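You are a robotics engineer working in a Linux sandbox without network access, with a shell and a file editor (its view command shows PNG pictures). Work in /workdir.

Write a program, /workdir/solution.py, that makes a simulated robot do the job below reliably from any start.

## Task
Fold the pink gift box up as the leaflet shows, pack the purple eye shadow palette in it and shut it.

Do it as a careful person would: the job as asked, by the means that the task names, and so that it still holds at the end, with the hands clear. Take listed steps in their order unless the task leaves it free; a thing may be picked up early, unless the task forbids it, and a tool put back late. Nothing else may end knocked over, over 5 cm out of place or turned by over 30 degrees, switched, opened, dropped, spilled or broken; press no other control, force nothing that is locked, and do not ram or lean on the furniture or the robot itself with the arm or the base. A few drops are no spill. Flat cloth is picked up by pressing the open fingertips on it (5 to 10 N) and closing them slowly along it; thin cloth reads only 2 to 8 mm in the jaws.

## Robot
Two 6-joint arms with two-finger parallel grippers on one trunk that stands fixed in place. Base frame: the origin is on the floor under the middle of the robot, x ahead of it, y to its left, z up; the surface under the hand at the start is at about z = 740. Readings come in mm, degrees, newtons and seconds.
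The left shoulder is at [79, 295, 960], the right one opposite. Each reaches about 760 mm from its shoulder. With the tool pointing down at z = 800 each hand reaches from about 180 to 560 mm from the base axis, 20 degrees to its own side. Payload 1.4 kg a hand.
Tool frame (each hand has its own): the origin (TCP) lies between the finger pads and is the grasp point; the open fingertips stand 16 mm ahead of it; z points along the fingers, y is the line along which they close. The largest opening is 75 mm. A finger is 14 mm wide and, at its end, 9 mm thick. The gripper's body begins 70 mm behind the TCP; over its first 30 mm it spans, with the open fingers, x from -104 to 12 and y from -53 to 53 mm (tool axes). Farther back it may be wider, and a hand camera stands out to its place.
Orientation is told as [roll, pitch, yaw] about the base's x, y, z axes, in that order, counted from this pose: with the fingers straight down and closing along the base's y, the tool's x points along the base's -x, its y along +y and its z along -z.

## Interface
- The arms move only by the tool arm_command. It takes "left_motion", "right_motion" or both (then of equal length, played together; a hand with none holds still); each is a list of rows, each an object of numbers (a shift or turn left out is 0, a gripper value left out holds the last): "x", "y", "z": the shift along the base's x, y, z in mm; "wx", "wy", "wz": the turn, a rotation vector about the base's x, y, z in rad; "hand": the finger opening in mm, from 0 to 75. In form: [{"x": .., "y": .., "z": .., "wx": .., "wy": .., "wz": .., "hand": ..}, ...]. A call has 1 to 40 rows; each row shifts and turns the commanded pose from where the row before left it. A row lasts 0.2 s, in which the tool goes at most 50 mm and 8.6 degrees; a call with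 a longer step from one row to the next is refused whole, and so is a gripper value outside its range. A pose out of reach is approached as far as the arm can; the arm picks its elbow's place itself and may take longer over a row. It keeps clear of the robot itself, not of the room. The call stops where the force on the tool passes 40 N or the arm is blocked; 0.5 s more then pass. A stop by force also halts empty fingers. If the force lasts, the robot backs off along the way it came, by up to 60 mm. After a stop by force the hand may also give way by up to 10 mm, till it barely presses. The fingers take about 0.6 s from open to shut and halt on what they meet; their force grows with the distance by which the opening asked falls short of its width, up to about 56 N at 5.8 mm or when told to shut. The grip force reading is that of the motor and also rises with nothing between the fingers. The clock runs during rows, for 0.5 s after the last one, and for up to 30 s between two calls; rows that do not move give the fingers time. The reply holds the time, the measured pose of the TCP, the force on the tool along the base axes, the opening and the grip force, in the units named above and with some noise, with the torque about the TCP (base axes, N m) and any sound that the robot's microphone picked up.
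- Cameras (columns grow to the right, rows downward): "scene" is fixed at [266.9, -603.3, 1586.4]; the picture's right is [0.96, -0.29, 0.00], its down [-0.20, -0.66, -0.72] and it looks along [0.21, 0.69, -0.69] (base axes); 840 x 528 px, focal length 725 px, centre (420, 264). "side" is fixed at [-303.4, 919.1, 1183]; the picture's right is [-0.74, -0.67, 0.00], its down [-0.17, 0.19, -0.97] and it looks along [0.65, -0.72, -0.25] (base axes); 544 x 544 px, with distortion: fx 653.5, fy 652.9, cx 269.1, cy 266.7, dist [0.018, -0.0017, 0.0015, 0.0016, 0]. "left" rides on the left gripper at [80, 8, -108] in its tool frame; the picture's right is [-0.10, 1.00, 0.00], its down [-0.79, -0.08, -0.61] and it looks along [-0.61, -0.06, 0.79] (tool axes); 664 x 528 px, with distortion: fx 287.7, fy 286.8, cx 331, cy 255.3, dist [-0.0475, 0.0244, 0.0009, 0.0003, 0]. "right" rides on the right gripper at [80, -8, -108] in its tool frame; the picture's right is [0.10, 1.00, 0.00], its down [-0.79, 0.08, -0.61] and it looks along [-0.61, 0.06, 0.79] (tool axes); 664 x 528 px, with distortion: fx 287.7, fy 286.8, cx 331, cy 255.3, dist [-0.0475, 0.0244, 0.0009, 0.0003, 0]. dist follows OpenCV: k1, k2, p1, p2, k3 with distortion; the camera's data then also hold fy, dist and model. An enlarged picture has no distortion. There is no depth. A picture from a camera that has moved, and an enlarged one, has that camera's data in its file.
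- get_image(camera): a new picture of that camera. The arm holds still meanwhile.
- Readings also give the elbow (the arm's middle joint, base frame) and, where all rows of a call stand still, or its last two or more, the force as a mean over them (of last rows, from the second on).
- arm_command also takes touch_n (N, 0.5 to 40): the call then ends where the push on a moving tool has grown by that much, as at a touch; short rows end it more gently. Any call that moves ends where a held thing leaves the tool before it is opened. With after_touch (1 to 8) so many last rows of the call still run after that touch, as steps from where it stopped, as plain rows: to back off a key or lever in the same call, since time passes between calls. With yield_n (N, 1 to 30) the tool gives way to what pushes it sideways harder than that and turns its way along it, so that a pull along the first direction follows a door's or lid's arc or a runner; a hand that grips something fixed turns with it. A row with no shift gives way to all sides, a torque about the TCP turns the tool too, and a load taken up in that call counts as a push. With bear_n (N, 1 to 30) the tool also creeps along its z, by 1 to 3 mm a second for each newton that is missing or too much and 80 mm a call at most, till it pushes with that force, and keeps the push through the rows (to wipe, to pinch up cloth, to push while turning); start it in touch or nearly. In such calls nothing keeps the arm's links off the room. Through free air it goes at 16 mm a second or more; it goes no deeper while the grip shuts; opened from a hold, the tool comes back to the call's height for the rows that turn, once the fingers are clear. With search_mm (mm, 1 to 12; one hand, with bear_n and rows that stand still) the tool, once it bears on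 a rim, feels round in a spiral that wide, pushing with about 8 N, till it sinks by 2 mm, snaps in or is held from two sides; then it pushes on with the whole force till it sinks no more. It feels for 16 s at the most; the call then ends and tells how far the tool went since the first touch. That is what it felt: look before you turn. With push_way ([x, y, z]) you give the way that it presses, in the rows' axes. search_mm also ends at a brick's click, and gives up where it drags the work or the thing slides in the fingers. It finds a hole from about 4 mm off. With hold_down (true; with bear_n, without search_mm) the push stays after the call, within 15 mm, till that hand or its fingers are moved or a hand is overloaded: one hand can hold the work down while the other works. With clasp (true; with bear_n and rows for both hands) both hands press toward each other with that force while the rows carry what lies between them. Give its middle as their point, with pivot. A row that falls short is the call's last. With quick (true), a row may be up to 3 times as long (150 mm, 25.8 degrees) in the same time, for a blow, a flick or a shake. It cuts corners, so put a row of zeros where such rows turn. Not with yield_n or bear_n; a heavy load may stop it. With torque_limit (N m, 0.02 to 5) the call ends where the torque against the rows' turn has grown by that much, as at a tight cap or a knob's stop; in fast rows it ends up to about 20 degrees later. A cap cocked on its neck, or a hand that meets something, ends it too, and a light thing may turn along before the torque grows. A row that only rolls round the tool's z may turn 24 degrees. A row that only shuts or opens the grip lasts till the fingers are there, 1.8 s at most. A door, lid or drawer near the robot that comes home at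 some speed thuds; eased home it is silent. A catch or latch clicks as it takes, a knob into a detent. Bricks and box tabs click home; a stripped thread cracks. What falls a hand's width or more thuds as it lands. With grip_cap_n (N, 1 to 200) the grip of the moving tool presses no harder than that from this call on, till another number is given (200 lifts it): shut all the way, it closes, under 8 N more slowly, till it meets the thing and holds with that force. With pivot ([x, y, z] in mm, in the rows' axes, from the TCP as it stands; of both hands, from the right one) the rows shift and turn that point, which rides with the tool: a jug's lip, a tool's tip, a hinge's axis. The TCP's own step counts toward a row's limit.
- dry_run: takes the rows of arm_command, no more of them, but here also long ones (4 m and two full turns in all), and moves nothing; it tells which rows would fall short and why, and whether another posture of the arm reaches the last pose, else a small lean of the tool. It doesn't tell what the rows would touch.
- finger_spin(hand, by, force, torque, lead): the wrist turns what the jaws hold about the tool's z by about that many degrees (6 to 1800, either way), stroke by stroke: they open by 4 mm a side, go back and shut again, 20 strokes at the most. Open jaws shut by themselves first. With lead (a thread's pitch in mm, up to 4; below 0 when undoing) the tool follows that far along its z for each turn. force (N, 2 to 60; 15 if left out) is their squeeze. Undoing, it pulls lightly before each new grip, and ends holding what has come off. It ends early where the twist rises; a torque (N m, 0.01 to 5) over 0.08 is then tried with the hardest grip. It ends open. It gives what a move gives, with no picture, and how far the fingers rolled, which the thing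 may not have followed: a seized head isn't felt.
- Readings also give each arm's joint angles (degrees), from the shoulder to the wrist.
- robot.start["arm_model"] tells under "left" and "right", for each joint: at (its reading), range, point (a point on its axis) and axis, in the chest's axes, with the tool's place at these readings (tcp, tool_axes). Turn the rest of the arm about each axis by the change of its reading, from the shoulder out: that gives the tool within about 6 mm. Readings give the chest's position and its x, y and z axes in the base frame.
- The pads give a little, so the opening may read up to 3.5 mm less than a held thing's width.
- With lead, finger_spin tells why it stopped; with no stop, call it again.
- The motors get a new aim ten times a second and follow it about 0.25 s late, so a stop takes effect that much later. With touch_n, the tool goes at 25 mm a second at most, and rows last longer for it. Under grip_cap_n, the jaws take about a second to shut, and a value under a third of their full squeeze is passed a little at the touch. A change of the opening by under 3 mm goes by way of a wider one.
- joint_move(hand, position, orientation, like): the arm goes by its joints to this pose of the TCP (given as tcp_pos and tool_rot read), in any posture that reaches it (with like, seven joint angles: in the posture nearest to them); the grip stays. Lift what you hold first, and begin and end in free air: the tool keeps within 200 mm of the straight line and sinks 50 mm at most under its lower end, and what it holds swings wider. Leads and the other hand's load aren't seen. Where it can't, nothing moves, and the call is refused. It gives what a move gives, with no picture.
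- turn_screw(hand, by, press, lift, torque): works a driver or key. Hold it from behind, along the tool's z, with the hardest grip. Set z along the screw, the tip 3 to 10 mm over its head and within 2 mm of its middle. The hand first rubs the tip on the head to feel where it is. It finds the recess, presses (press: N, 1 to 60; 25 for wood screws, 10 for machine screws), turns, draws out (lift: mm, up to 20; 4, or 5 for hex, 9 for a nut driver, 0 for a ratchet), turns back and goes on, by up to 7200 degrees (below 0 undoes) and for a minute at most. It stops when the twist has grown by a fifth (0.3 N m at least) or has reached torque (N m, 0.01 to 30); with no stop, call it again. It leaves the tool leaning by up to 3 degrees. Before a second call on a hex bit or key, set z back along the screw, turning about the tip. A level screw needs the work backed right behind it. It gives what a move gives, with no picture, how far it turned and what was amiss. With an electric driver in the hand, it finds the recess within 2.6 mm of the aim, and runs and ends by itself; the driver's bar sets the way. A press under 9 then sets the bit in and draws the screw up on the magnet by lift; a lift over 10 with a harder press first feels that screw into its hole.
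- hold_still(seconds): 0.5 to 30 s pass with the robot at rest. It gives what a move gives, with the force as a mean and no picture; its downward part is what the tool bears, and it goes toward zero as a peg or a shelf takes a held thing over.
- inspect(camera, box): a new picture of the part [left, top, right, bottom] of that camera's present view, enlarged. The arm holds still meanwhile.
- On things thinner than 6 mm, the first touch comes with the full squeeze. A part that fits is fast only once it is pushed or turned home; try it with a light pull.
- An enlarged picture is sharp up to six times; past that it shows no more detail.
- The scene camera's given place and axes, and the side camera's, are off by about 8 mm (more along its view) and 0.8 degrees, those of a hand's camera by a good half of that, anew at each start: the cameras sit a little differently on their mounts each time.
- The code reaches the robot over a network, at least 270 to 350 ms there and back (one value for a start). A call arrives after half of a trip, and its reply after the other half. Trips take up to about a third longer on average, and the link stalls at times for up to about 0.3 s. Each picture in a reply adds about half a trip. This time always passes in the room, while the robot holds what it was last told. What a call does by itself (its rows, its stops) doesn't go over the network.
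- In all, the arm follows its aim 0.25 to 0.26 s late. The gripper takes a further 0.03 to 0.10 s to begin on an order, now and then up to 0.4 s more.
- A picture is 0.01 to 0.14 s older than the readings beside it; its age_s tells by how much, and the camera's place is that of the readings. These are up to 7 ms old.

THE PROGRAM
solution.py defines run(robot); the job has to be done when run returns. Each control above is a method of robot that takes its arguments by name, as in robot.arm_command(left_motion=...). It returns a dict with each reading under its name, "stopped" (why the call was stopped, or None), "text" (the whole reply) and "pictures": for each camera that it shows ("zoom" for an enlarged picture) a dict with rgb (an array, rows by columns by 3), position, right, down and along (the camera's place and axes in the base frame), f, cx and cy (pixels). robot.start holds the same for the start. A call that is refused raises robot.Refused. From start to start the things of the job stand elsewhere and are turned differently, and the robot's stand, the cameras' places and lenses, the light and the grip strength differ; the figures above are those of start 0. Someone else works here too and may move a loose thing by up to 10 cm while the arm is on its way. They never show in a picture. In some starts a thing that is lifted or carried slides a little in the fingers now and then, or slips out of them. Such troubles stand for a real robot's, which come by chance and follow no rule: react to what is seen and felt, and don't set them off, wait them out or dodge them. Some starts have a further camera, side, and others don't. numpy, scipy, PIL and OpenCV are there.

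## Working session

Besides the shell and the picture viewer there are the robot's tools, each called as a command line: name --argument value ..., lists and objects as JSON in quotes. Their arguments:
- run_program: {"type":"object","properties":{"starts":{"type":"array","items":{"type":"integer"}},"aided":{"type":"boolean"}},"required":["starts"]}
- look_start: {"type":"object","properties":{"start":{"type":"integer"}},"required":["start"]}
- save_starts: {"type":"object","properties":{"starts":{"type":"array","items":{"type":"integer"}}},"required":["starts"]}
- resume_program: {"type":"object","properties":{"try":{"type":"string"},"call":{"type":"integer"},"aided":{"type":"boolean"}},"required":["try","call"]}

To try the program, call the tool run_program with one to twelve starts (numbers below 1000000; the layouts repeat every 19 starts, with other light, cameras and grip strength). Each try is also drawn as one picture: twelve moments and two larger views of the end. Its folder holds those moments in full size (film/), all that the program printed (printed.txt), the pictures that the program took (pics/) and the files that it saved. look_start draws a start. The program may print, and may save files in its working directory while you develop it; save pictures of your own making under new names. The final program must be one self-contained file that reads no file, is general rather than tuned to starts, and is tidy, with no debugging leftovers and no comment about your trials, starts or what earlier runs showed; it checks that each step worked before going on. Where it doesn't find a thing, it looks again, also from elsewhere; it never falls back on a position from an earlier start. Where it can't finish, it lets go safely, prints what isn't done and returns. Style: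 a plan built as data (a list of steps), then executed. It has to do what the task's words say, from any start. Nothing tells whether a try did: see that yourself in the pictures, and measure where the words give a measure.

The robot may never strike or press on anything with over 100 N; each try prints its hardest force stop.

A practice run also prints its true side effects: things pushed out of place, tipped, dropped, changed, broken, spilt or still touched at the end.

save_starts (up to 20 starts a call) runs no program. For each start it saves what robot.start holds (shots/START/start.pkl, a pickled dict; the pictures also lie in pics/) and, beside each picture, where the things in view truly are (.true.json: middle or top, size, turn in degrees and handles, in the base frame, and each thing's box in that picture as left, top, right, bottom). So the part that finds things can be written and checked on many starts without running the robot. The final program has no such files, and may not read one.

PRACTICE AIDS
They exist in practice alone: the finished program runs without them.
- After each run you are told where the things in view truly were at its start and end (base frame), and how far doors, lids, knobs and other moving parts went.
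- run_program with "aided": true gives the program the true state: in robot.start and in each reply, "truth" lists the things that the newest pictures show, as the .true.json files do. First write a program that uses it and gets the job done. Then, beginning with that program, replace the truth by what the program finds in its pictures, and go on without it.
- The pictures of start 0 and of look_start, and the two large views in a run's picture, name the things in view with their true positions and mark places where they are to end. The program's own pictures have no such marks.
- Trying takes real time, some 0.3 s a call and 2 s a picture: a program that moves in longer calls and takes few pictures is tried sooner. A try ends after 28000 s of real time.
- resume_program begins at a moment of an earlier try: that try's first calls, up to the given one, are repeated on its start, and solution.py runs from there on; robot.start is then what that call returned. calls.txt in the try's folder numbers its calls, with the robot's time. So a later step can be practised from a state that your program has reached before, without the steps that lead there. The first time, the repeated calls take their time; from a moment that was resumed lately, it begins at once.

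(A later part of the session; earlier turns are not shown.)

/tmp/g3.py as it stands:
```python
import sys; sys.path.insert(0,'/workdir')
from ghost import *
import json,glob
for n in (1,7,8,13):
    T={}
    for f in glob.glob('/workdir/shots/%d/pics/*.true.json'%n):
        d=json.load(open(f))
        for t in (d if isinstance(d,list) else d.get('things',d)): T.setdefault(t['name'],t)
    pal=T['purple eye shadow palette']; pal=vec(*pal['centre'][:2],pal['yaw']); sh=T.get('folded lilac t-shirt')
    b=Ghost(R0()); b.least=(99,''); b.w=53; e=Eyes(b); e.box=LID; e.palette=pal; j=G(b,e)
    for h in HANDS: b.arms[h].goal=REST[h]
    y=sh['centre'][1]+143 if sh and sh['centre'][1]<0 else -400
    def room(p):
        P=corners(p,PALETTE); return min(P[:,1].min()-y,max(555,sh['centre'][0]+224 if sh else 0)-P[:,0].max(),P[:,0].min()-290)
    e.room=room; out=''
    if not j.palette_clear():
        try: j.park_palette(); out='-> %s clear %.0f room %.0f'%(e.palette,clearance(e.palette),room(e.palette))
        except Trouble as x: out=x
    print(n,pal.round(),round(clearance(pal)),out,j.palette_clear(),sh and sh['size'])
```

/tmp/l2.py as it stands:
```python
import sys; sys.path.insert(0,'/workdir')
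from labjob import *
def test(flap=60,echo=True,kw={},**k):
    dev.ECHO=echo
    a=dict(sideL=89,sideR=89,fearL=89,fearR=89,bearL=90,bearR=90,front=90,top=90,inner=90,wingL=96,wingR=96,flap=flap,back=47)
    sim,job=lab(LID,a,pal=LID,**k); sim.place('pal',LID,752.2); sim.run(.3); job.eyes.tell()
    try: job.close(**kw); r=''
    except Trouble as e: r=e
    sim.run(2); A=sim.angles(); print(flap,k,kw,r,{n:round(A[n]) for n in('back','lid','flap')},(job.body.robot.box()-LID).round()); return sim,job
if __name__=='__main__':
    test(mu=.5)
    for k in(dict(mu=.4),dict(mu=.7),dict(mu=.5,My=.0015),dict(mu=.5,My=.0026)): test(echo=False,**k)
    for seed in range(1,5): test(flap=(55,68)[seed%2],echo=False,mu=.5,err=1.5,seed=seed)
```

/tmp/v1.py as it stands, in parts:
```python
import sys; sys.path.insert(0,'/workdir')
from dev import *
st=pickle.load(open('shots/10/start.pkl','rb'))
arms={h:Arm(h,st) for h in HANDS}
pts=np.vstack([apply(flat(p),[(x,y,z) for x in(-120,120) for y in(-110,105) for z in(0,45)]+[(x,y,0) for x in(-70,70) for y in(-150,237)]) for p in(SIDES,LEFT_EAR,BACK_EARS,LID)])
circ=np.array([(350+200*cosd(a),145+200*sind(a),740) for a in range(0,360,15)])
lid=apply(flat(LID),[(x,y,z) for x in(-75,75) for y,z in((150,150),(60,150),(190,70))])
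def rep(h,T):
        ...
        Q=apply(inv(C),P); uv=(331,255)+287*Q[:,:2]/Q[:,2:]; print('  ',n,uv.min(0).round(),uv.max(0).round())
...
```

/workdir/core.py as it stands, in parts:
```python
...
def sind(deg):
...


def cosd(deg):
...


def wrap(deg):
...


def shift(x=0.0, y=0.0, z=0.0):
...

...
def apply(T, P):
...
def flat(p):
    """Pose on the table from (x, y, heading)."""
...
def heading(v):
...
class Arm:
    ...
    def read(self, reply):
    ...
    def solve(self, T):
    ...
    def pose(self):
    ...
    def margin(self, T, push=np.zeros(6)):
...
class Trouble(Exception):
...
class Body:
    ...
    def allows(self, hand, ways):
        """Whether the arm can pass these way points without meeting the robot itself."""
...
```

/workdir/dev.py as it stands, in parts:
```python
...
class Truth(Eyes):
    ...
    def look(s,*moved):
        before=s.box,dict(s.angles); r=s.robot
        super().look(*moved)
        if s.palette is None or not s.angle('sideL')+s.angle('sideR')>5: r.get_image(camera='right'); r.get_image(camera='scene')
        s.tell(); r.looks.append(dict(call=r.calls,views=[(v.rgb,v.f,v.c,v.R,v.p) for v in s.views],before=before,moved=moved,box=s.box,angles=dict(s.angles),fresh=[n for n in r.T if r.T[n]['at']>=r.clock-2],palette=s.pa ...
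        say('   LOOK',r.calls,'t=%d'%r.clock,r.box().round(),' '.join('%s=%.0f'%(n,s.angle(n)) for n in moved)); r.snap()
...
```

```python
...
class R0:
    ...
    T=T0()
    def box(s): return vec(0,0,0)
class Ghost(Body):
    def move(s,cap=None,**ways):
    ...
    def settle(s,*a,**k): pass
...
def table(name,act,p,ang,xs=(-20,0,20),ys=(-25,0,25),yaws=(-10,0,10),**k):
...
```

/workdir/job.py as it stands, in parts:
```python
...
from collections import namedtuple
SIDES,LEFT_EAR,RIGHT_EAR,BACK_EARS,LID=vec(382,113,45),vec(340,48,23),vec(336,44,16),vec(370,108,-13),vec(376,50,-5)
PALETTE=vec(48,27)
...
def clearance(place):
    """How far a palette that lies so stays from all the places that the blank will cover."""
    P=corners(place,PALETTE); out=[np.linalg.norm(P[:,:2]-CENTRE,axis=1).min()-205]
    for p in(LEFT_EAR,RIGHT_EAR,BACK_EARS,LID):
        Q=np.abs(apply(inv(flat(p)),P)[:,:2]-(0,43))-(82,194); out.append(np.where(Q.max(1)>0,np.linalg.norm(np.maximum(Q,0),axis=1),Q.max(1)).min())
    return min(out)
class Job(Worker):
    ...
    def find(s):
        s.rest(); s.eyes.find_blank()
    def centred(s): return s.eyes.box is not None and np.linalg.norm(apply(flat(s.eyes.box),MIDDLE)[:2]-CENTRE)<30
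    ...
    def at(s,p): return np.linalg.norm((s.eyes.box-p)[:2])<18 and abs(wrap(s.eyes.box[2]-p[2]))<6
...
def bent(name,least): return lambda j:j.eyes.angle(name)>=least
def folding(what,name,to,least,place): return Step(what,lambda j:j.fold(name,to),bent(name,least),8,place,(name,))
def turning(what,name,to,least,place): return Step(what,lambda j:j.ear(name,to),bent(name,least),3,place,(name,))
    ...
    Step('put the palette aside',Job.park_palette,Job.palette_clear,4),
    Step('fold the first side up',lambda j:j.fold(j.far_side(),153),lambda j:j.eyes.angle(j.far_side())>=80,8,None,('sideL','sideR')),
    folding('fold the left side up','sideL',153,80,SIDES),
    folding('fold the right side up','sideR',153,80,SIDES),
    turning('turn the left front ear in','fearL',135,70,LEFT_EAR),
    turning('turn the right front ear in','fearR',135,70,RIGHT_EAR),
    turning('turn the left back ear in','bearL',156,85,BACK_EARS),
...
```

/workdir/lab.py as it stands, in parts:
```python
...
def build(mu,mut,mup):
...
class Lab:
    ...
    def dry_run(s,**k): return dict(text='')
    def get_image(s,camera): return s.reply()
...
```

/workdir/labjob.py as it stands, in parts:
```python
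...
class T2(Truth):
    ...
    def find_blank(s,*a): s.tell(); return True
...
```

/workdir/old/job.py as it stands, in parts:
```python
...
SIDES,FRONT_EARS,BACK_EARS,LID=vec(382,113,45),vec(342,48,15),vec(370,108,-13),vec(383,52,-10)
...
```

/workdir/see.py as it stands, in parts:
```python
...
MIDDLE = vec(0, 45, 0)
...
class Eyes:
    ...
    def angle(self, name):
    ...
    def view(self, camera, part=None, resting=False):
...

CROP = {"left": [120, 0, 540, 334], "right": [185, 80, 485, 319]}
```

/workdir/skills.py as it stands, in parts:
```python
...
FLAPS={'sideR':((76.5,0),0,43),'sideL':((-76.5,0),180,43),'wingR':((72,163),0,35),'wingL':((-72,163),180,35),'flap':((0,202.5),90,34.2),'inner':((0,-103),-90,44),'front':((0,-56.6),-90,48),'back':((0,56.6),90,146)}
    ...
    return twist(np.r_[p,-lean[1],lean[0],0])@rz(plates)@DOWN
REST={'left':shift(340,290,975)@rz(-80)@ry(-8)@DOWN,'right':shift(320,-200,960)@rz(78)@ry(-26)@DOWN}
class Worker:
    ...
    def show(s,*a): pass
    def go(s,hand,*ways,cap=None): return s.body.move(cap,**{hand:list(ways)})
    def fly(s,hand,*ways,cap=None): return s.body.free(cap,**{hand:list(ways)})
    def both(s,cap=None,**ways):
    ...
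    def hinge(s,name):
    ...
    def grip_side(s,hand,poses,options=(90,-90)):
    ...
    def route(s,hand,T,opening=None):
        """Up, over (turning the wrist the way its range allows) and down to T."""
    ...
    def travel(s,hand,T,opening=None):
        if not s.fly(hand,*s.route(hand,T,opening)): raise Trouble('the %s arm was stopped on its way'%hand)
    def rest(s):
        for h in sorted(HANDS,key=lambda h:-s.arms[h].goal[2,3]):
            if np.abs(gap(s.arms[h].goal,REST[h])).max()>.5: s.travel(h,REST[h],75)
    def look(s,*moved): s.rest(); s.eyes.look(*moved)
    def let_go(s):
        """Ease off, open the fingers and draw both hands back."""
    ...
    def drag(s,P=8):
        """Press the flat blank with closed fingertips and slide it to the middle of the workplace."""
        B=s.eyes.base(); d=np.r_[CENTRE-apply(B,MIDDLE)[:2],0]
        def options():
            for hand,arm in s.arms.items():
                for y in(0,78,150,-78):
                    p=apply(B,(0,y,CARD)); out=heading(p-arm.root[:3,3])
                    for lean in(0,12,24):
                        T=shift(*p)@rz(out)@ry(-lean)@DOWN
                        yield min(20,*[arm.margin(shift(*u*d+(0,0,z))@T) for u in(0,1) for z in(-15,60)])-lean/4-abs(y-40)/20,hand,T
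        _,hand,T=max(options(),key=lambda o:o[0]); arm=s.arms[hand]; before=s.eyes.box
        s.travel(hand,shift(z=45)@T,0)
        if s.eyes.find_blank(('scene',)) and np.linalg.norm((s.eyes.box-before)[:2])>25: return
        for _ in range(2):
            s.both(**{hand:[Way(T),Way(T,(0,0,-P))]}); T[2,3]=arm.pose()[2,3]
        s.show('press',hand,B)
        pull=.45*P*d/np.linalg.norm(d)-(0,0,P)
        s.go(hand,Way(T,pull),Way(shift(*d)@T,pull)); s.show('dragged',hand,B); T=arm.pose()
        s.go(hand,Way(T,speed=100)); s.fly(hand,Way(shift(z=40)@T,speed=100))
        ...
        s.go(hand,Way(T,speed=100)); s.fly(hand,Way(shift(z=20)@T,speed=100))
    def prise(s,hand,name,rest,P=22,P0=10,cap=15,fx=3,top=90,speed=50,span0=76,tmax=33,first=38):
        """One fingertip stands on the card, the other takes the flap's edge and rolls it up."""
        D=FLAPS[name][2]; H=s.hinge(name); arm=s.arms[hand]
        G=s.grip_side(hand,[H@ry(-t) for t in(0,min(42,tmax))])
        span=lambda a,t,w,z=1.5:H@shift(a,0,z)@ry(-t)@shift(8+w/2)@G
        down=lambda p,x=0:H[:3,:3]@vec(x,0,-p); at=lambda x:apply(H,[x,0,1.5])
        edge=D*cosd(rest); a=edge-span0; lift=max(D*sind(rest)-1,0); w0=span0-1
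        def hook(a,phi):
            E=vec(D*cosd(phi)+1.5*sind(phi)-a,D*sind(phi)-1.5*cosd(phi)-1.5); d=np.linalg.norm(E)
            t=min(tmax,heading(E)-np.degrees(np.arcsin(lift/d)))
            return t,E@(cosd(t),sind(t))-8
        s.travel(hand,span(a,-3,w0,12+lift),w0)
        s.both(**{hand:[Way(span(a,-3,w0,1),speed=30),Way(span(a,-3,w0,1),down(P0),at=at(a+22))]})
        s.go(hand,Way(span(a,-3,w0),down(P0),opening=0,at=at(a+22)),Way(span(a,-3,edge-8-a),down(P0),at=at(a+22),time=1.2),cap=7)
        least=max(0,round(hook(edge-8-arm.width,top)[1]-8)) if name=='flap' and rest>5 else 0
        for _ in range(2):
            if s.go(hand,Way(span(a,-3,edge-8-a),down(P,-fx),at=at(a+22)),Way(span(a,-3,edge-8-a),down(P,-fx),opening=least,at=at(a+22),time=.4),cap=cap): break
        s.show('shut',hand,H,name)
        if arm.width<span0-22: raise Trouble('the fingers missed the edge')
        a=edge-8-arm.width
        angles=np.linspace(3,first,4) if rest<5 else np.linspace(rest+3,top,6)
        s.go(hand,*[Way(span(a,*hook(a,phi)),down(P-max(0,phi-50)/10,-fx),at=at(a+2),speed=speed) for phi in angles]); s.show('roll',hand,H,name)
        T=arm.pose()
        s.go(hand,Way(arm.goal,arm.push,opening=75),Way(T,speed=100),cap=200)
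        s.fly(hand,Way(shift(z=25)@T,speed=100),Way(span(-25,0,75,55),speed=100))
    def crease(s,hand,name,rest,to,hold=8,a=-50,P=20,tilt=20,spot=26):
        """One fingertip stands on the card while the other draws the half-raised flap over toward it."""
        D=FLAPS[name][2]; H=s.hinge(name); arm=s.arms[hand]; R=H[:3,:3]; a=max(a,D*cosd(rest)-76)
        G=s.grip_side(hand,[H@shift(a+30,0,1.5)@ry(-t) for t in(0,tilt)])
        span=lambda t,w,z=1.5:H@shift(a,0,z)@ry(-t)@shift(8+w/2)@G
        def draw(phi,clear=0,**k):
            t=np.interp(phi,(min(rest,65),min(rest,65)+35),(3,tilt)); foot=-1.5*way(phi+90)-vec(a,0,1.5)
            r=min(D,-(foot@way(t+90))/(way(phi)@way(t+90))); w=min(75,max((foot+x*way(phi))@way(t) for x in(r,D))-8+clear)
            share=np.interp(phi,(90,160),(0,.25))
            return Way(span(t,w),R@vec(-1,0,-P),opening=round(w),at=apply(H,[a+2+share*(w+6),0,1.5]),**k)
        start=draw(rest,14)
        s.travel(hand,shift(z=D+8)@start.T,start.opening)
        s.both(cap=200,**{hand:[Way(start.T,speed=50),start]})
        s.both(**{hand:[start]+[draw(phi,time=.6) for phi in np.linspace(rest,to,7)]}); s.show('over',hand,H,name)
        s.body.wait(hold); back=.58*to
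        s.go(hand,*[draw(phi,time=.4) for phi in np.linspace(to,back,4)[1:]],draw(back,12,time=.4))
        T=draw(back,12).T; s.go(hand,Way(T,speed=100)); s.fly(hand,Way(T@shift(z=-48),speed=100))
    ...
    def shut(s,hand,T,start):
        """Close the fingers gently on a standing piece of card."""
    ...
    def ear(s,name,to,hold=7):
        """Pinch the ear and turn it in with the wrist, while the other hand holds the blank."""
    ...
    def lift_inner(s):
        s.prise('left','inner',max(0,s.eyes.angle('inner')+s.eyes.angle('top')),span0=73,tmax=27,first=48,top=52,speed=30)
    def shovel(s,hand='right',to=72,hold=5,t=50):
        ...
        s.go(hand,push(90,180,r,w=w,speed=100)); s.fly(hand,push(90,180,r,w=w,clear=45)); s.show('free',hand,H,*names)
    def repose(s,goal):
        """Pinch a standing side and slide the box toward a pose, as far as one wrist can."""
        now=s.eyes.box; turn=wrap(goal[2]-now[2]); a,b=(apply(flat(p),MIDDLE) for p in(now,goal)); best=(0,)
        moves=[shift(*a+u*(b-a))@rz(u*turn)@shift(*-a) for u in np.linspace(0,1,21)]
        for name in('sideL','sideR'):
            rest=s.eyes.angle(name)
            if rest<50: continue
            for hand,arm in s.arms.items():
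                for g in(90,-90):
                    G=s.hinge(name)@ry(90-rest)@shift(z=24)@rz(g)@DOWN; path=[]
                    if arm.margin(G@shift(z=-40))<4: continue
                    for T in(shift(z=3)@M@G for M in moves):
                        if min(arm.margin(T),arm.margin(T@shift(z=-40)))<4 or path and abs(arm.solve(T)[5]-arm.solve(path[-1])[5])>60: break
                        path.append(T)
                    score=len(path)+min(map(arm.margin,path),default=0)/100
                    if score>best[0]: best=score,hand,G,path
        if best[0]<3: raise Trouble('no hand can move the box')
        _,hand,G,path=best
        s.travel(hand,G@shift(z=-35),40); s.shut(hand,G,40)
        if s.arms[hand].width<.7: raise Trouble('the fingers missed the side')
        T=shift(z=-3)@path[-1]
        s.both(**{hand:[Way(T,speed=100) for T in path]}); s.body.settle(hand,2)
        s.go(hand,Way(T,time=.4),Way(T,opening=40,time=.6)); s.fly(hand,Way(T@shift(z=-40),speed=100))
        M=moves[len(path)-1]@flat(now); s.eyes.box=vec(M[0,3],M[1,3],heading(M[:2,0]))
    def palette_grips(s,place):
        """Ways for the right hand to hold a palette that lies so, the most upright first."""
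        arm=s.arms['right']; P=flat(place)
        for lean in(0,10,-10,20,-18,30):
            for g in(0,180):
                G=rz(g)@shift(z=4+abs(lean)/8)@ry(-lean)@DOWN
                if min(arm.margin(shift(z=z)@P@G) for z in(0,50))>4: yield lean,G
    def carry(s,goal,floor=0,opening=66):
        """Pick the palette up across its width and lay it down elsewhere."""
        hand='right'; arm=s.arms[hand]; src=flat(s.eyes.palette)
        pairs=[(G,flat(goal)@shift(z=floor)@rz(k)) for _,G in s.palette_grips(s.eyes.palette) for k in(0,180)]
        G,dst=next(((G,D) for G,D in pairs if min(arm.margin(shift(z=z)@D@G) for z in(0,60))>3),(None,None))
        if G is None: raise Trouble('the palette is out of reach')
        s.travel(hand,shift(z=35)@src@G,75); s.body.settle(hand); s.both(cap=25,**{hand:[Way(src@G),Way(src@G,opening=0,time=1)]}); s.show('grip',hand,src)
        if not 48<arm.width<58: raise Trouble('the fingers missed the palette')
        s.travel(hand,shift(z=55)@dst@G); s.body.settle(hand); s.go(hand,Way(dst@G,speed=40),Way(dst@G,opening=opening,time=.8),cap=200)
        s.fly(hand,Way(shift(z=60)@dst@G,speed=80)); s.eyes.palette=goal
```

```bash
cd /workdir; cp skills.py old/skills_ctx10.py; cat > /tmp/e1.py <<'EOF'
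import re
p='/workdir/skills.py'; s=open(p).read()
def rep(a,b,n=1):
    global s
    assert s.count(a)>=1,a
    s=s.replace(a,b,n)
rep("REST={'left':shift(340,290,975)@rz(-80)@ry(-8)@DOWN,'right':shift(320,-200,960)@rz(78)@ry(-26)@DOWN}",
    "REST={'left':shift(340,330,985)@rz(-80)@ry(-10)@DOWN,'right':shift(330,-255,1010)@rz(78)@ry(-22)@DOWN}")
# prise
a=s.index("    def prise("); b=s.index("    def crease(")
s=s[:a]+'''    def prise(s,hand,name,rest,P=23,fx=3,top=90,speed=35,span0=76,most=48,first=38):
        """One fingertip stands on the card, the other takes the flap's edge and rolls it up."""
        D=FLAPS[name][2]; H=s.hinge(name); arm=s.arms[hand]; level=-2.3; error=0
        span=lambda a,t,w,z=1.5:H@shift(a,0,z)@ry(-t-error)@shift(8+w/2)@G
        down=lambda p,x=0:H[:3,:3]@vec(x,0,-p); at=lambda x:apply(H,[x,0,1.5])
        edge=D*cosd(rest); a=edge-span0; lift=max(D*sind(rest)-1,0); w0=span0-1
        G=s.grip_side(hand,[H@shift(a+30,0,z)@ry(-t) for z,t in((1.5,0),(20,min(42,most)))])
        most=next((t for t in range(most,20,-3) if arm.margin(span(a+5,t,45),np.r_[down(18),0,0,0])>2),20)
        def hook(a,phi):
            E=vec(D*cosd(phi)+1.5*sind(phi)-a,D*sind(phi)-1.5*cosd(phi)-1.5); d=np.linalg.norm(E)
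            t=min(most,heading(E)-np.degrees(np.arcsin(lift/d)))
            return t,E@(cosd(t),sind(t))-8
        s.travel(hand,span(a,level,w0,12+lift),w0)
        s.both(**{hand:[Way(span(a,level,w0,1),speed=30),Way(span(a,level,w0,1),down(12),at=at(a+32))]})
        error=np.clip(np.degrees(np.arcsin(-H[:3,0]@-arm.pose()[:3,2]))-level,-3,3); s.show('down %.1f'%error,hand,H,name)
        near=span(a,level,edge-8-a)
        s.go(hand,Way(span(a,level,w0),down(16),at=at(a+12)),Way(span(a,level,w0),down(16),opening=0,at=at(a+12)),Way(near,down(16),at=at(a+9),time=1.2),cap=7)
        least=max(0,round(hook(edge-8-arm.width,top)[1]-8)) if name=='flap' and rest>5 else 0
        for _ in range(2):
            if s.go(hand,Way(near,down(P,-fx),at=at(a+6)),Way(near,down(P,-fx),opening=least,at=at(a+6),time=.4),cap=15 if rest<5 else 12): break
        s.show('shut',hand,H,name)
        if arm.width<span0-24: raise Trouble('the fingers missed the edge')
        a=edge-8-arm.width
        angles=np.linspace(3,first,4) if rest<5 else np.linspace(rest+3,top,6)
        s.go(hand,*[Way(span(a,t,w),down(min(P-1,11/sind(max(t,5))),-fx),at=at(a+2),speed=speed) for t,w in(hook(a,phi) for phi in angles)]); s.show('roll',hand,H,name)
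        T=arm.pose()
        s.go(hand,Way(arm.goal,arm.push,opening=75),Way(T,speed=100),cap=200)
        s.fly(hand,Way(shift(z=25)@T,speed=100),Way(span(-25,0,75,55),speed=100))
'''+s[b:]
rep("return Way(span(t,w),R@vec(-1,0,-P),opening","return Way(span(t,w),R@vec(-1,0,-np.interp(phi,(50,75),(P,15))),opening")
rep("s.both(cap=200,**{hand:[Way(start.T,speed=50),start]})\n        s.both(**{hand:[start]+[draw(phi,time=.6) for phi in np.linspace(rest,to,7)]})",
    "s.both(cap=200,**{hand:[Way(start.T,speed=50),start]})\n        s.both(**{hand:[start,draw(rest,time=1)]+[draw(phi,time=.8) for phi in np.linspace(rest,to,7)[1:]]})")
rep("span0=73,tmax=27,first=48","span0=73,most=27,first=48")
# repose
a=s.index("    def repose("); b=s.index("    def palette_grips(")
s=s[:a]+'''    def repose(s,goal):
        """Pinch a standing side and slide the box toward a pose, as far as one wrist can."""
        now=s.eyes.box; turn=wrap(goal[2]-now[2]); a,b=(apply(flat(p),MIDDLE) for p in(now,goal)); options=[]
        moves=[shift(*a+u*(b-a))@rz(u*turn)@shift(*-a) for u in np.linspace(0,1,21)]
        for name in('sideL','sideR'):
            rest=s.eyes.angle(name)
            for hand,arm in s.arms.items():
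                for g in(90,-90):
                    G=s.hinge(name)@ry(90-min(90,rest+4))@shift(z=24)@rz(g)@DOWN; path=[]
                    if rest<50 or arm.margin(G@shift(z=-40))<4: continue
                    for T in(shift(z=3)@M@G for M in moves):
                        if min(arm.margin(T),arm.margin(T@shift(z=-40)))<4 or path and abs(arm.solve(T)[5]-arm.solve(path[-1])[5])>60: break
                        path.append(T)
                    for n in range(len(path),2,-5): options.append((n+min(map(arm.margin,path[:n]))/100,hand,G,path[:n]))
        for _,hand,G,path in sorted(options,key=lambda o:-o[0]):
            if s.can_pass(hand,G@shift(z=-35),G,*path[::3],path[-1],path[-1]@shift(z=-40)): break
        else: raise Trouble('no hand can move the box')
        s.travel(hand,G@shift(z=-35),40); s.shut(hand,G,40)
        if s.arms[hand].width<.7: raise Trouble('the fingers missed the side')
        T=shift(z=-3)@path[-1]
        s.both(**{hand:[Way(T,speed=100) for T in path]}); s.body.settle(hand,2)
        s.go(hand,Way(T,time=.4),Way(T,opening=40,time=.6)); s.fly(hand,Way(T@shift(z=-40),speed=100))
        M=moves[len(path)-1]@flat(now); s.eyes.box=vec(M[0,3],M[1,3],heading(M[:2,0]))
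'''+s[b:]
rep("    def rest(s):",'''    def can_pass(s,hand,first,*poses):
        try: return s.body.allows(hand,s.route(hand,first)+list(map(Way,poses)))
        except Trouble: return False
    def rest(s):''')
rep("        _,hand,T=max(options(),key=lambda o:o[0]); arm=s.arms[hand]; before=s.eyes.box\n",
'''        for _,hand,T in sorted(options(),key=lambda o:-o[0]):
            if s.can_pass(hand,shift(z=45)@T,T,shift(*d)@T): break
        else: raise Trouble('no hand reaches the blank')
        arm=s.arms[hand]; before=s.eyes.box
''')
rep("        G,dst=next(((G,D) for G,D in pairs if min(arm.margin(shift(z=z)@D@G) for z in(0,60))>3),(None,None))\n        if G is None: raise Trouble('the palette is out of reach')\n",
'''        for G,dst in pairs:
            if min(arm.margin(shift(z=z)@dst@G) for z in(0,60))>3 and all(s.can_pass(hand,shift(z=45)@P@G,P@G) for P in(src,dst)): break
        else: raise Trouble('the palette is out of reach')
''')
rep("    def look(s,*moved): s.rest(); s.eyes.look(*moved)\n",'''    def withdraw(s):
        """Bring both hands to rest, from wherever they are."""
        for _ in range(3):
            try: return s.rest()
            except (Trouble,s.body.robot.Refused) as e: s.show('TROUBLE',e); s.let_go()
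        s.rest()
    def look(s,*moved): s.withdraw(); s.eyes.look(*moved)
''')
open(p,'w').write(s)
p='/workdir/job.py'; s=open(p).read()
rep("bent(name,least),8,place","bent(name,least),12,place")
rep(">=80,8,None",">=76,12,None"); rep("153,80,SIDES","153,76,SIDES",2)
rep("        s.rest(); s.eyes.find_blank()","        s.withdraw(); s.eyes.find_blank()")
rep("LEFT_EAR,RIGHT_EAR,BACK_EARS,LID=vec(382,113,45),vec(340,48,23),vec(336,44,16)","LEFT_EAR,RIGHT_EAR,BACK_EARS,LID=vec(382,113,45),vec(340,48,22),vec(337,45,18)")
open(p,'w').write(s)
p='/workdir/ghost.py'; s=open(p).read()
rep("    def box(s): return vec(0,0,0)","    def box(s): return vec(0,0,0)\n    def dry_run(s,**k): return dict(text='')")
open(p,'w').write(s)
EOF
python3 /tmp/e1.py; sed -i '/^rep(.left/d;/^rep(.right/d' /tmp/v1.py; python3 /tmp/v1.py; sed -i 's/for n in (1,7,8,13)/for n in range(19)/' /tmp/g3.py; time python3 /tmp/g3.py
```

```text
left margin 8 cam [ 330.  430. 1093.] [ 0.1 -0.7 -0.7] q [ 4.  2. 97. 80. 10. 84.]
   box [188.  51.] [459. 316.]
   circ [189.  62.] [458. 287.]
   lid [290. 179.] [430. 310.]
   pal [335. 303.] [413. 338.]
right margin 8 cam [ 313. -375. 1095.] [ 0.1  0.8 -0.5] q [  4.  -2.  96.  80. -21. -73.]
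   box [249. 130.] [430. 280.]
   circ [255. 165.] [445. 276.]
   lid [289. 283.] [370. 311.]
   pal [123.  14.] [303. 156.]
0 [484. -55.  96.] -19 -> [530. -90.  60.] clear 37 room 46 True [286.0, 372.0, 20.0]
1 [ 620.  -92. -170.] 96 -> [560. -90. 140.] clear 38 room 49 True [286.0, 372.0, 20.0]
2 [ 400. -135.  -95.] -17 -> [ 420. -170.    0.] clear 37 room 44 True [286.0, 372.0, 20.0]
3 [ 321. -181.  144.] 10  True [286.0, 372.0, 20.0]
4 [ 430. -174.  120.] 13  True [286.0, 372.0, 20.0]
5 [ 224. -192.  172.] 57 -> [ 360. -200.  100.] clear 35 room 35 True None
6 [ 238.  -63. -179.] -14 -> [ 360. -200.  100.] clear 35 room 35 True None
7 [352. -36. 166.] -78 -> [530. -70.  80.] clear 25 room 19 True [286.0, 372.0, 20.0]
8 [589. -35. 179.] 40 -> [560. -90. 140.] clear 38 room 49 True [286.0, 372.0, 20.0]
9 [440. -57.  33.] -42 -> [530. -90.  60.] clear 37 room 46 True [286.0, 372.0, 20.0]
10 [ 614. -155.  -30.] 122 -> [ 570. -160.   80.] clear 92 room 79 True [286.0, 372.0, 20.0]
11 [ 511. -124. -180.] 17  True [286.0, 372.0, 20.0]
12 [531. -70. -16.] 13  True [286.0, 372.0, 20.0]
13 [438. -26. 172.] -62 -> [530. -90.  60.] clear 37 room 46 True [286.0, 372.0, 20.0]
14 [ 325. -142.  160.] -1 -> [ 420. -170.    0.] clear 37 room 44 True [286.0, 372.0, 20.0]
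15 [258. -57. 150.] -29 -> [ 360. -200.  100.] clear 35 room 35 True None
16 [ 445.  -50. -145.] -47 -> [530. -90.  60.] clear 37 room 46 True [286.0, 372.0, 20.0]
17 [ 409. -126. -148.] -12 -> [ 420. -170.    0.] clear 37 room 44 True [286.0, 372.0, 20.0]
18 [ 426. -235.  -69.] 74  True [286.0, 372.0, 20.0]
real	0m37.903s
user	0m37.956s
sys	0m0.136s
```

```bash
cd /workdir; cat > /tmp/e2.py <<'EOF'
def rep(a,b,n=1):
    global s
    assert s.count(a)>=1,a
    s=s.replace(a,b,n)
p='/workdir/see.py'; s=open(p).read()
rep('CROP = {"left": [120, 0, 540, 334], "right": [185, 80, 485, 319]}','CROP = {"left": [140, 35, 510, 329], "right": [215, 112, 480, 323]}')
open(p,'w').write(s)
p='/workdir/skills.py'; s=open(p).read()
rep("np.arcsin(-H[:3,0]@-arm.pose()[:3,2])","np.arcsin(H[:3,0]@arm.pose()[:3,2])")
open(p,'w').write(s)
p='/workdir/dev.py'; s=open(p).read()
rep("views=[(v.rgb,v.f,v.c,v.R,v.p) for v in s.views]","views=[(cv2.imencode('.jpg',v.rgb,[1,96,cv2.IMWRITE_JPEG_SAMPLING_FACTOR,cv2.IMWRITE_JPEG_SAMPLING_FACTOR_444])[1],v.f,v.c,v.R,v.p) for v in s.views]")
rep("        if s.palette is None or not s.angle('sideL')+s.angle('sideR')>5: r.get_image(camera='right'); r.get_image(camera='scene')\n",
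"""        if s.palette is None or not s.angle('sideL')+s.angle('sideR')>5 or s.angle('back')>35: s.views+=[s.view('right'),s.view('scene')]
""")
open(p,'w').write(s)
EOF
python3 /tmp/e2.py; python3 - <<'EOF'
import sys; sys.path.insert(0,'/workdir')
from ghost import *
A=dict(sideL=80,sideR=80)
table('fearL',lambda j:j.ear('fearL',135),LEFT_EAR,A,xs=(-12,0,12),ys=(-12,0,12),yaws=(-5,0,5))
table('fearR',lambda j:j.ear('fearR',135),RIGHT_EAR,A,xs=(-12,0,12),ys=(-12,0,12),yaws=(-5,0,5))
table('sideR',lambda j:j.prise('left','sideR',12),SIDES,{},xs=(-12,0,12),ys=(-12,0,12),yaws=(-5,0,5))
table('sideL',lambda j:j.prise('left','sideL',12),SIDES,{},xs=(-12,0,12),ys=(-12,0,12),yaws=(-5,0,5))
for n in('wingL','wingR','flap'): table(n,lambda j:j.prise('left',n,12),LID,{},xs=(-12,0,12),ys=(-12,0,12),yaws=(-5,0,5))
EOF
cd /tmp; timeout 500 python3 l2.py
```

```text
fearL [340.  48.  22.] rows y (-12, 0, 12) groups yaw (-5, 0, 5) cols x (-12, 0, 12)
     9r6  10r6  11r6 |  16r6  17r6  18r6 |  23r6  24r6  25r6
     7r6   8r6  10r6 |  14r6  15r6  17r6 |  21r6  22r6  23r6
     5r6   7r6   8r6 |  12r6  14r6  15r6 |  19r6  20r6  22r6
fearR [337.  45.  18.] rows y (-12, 0, 12) groups yaw (-5, 0, 5) cols x (-12, 0, 12)
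    23r4  20r4  18r4 |  21r4  18r4  15r4 |  19r4  16r4  12r4
    21r4  18r4  15r4 |  19r4  16r4  12r4 |  16r4  13r4   9r4
    19r4  16r4  12r4 |  16r4  13r4   8r4 |  13r4   9r4  -9--
sideR [382. 113.  45.] rows y (-12, 0, 12) groups yaw (-5, 0, 5) cols x (-12, 0, 12)
    32l4  30l4  28l4 |  33l4  31l4  29l4 |  35l4  33l4  31l4
    33l4  31l4  29l4 |  34l4  32l4  30l4 |  35l4  33l4  31l4
    34l4  32l4  30l4 |  35l4  33l4  31l4 |  36l4  34l4  32l4
sideL [382. 113.  45.] rows y (-12, 0, 12) groups yaw (-5, 0, 5) cols x (-12, 0, 12)
    17l4  14l4  11l4 |  22l4  19l4  16l4 |  28l4  25l4  22l4
    17l4  14l4  10l4 |  22l4  19l4  16l4 |  27l4  24l4  21l4
    16l4  13l4  10l4 |  21l4  18l4  15l4 |  26l4  24l4  21l4
wingL [376.  50.  -5.] rows y (-12, 0, 12) groups yaw (-5, 0, 5) cols x (-12, 0, 12)
     4l4   2l4  -9-- |   8l4   6l4   3l4 |  11l4   9l4   7l4
     5l4   2l4  -9-- |   8l4   6l4   4l4 |  12l4   9l4   7l4
     5l4   3l4  -9-- |   8l4   6l4   4l4 |  12l4  10l4   7l4
wingR [376.  50.  -5.] rows y (-12, 0, 12) groups yaw (-5, 0, 5) cols x (-12, 0, 12)
    32l3  30l4  28l4 |  31l3  33l4  30l4 |  29l3  32l3  33l4
    31l3  31l4  29l4 |  29l3  32l3  31l4 |  28l3  30l3  33l3
    30l3  32l4  30l4 |  28l3  30l3  32l4 |  26l3  29l3  31l3
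flap [376.  50.  -5.] rows y (-12, 0, 12) groups yaw (-5, 0, 5) cols x (-12, 0, 12)
    31l4  30l4  29l4 |  29l4  28l4  26l4 |  27l4  25l4  24l4
    34l4  32l4  31l4 |  31l4  30l4  28l4 |  29l4  27l4  26l4
    36l4  35l4  33l4 |  33l4  32l4  31l4 |  31l4  29l4  28l4
7 lower e=26.8 [-0.  3.] [2. 2.] [-2. -8.] [  1. -14.] 90.6 62.7 60.1
11 tuck e=26.2 [-2.  4.] [ 1. -4.] [-6. -6.] [ 9. -4.] 85.4 68.5 115.6
12 sink e=14.9 [1. 1.] [2. 4.] [-6. -8.] [ 8. -1.] 86.9 78.3 116.7
13 in e=11.1 [10. -0.] [-0. -0.] [ 0. -9.] [-0.  1.] 87.2 81.7 93.3
14 home e=1.7 [11. -1.] [-0. -0.] [  3. -16.] [-0.  1.] 87.9 90.5 87.9
   15 held [-44.  -1.  45.] tilt -1 F [  2.  -0. -16.] w 50.0 g 0 back=87.9 lid=90.9 flap=87.6
   17 free [-36.  -0.  90.] tilt -0 F [ 0. -0.  1.] w 50.0 g 0 back=87.9 lid=89.4 flap=88.9
60 {'mu': 0.5} {}  {'back': 88, 'lid': 89, 'flap': 89} [ -1. -16.  -0.]
60 {'mu': 0.4} {}  {'back': 88, 'lid': 89, 'flap': 89} [ -1. -16.  -0.]
60 {'mu': 0.7} {}  {'back': 88, 'lid': 89, 'flap': 89} [ -1. -16.  -0.]
60 {'mu': 0.5, 'My': 0.0015} {}  {'back': 87, 'lid': 79, 'flap': 94} [ -2. -16.  -0.]
60 {'mu': 0.5, 'My': 0.0026} {}  {'back': 57, 'lid': 1, 'flap': 60} [ -24. -149.    0.]
68 {'mu': 0.5, 'err': 1.5, 'seed': 1} {}  {'back': 88, 'lid': 88, 'flap': 90} [ -1. -18.  -0.]
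55 {'mu': 0.5, 'err': 1.5, 'seed': 2} {}  {'back': 81, 'lid': 60, 'flap': 77} [ -1. -11.   0.]
68 {'mu': 0.5, 'err': 1.5, 'seed': 3} {}  {'back': 88, 'lid': 88, 'flap': 90} [ -1. -18.  -0.]
55 {'mu': 0.5, 'err': 1.5, 'seed': 4} {}  {'back': 87, 'lid': 82, 'flap': 93} [ -1. -15.  -0.]
```

```bash
cd /workdir; sed -i 's/SIDES,LEFT_EAR,RIGHT_EAR,BACK_EARS,LID=vec(382,113,45),vec(340,48,22),vec(337,45,18)/SIDES,FRONT_EARS,BACK_EARS,LID=vec(382,113,45),vec(336,46,19)/; s/for p in(LEFT_EAR,RIGHT_EAR,/for p in(FRONT_EARS,/; s/70,LEFT_EAR/70,FRONT_EARS/; s/70,RIGHT_EAR/70,FRONT_EARS/' job.py; grep -n "EAR" job.py
python3 -c "import dev"; cat solution.py
```

```text
3:SIDES,FRONT_EARS,BACK_EARS,LID=vec(382,113,45),vec(336,46,19),vec(370,108,-13),vec(376,50,-5)
9:    for p in(FRONT_EARS,BACK_EARS,LID):
60:    turning('turn the left front ear in','fearL',135,70,FRONT_EARS),
61:    turning('turn the right front ear in','fearR',135,70,FRONT_EARS),
62:    turning('turn the left back ear in','bearL',156,85,BACK_EARS),
63:    turning('turn the right back ear in','bearR',156,85,BACK_EARS),
64:    Step('lift the inner wall',Job.lift_inner,lambda j:j.curl()>=11 or j.eyes.angle('front')>25,5,BACK_EARS,FRONT),
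65:    Step('raise the front wall',Job.shovel,bent('front',28),3,BACK_EARS,FRONT),
import sys; sys.path.insert(0,'/workdir')
from dev import *
@session
def run(job):
  step=execute(job,PLAN); job.rest(); return step and step.what
```

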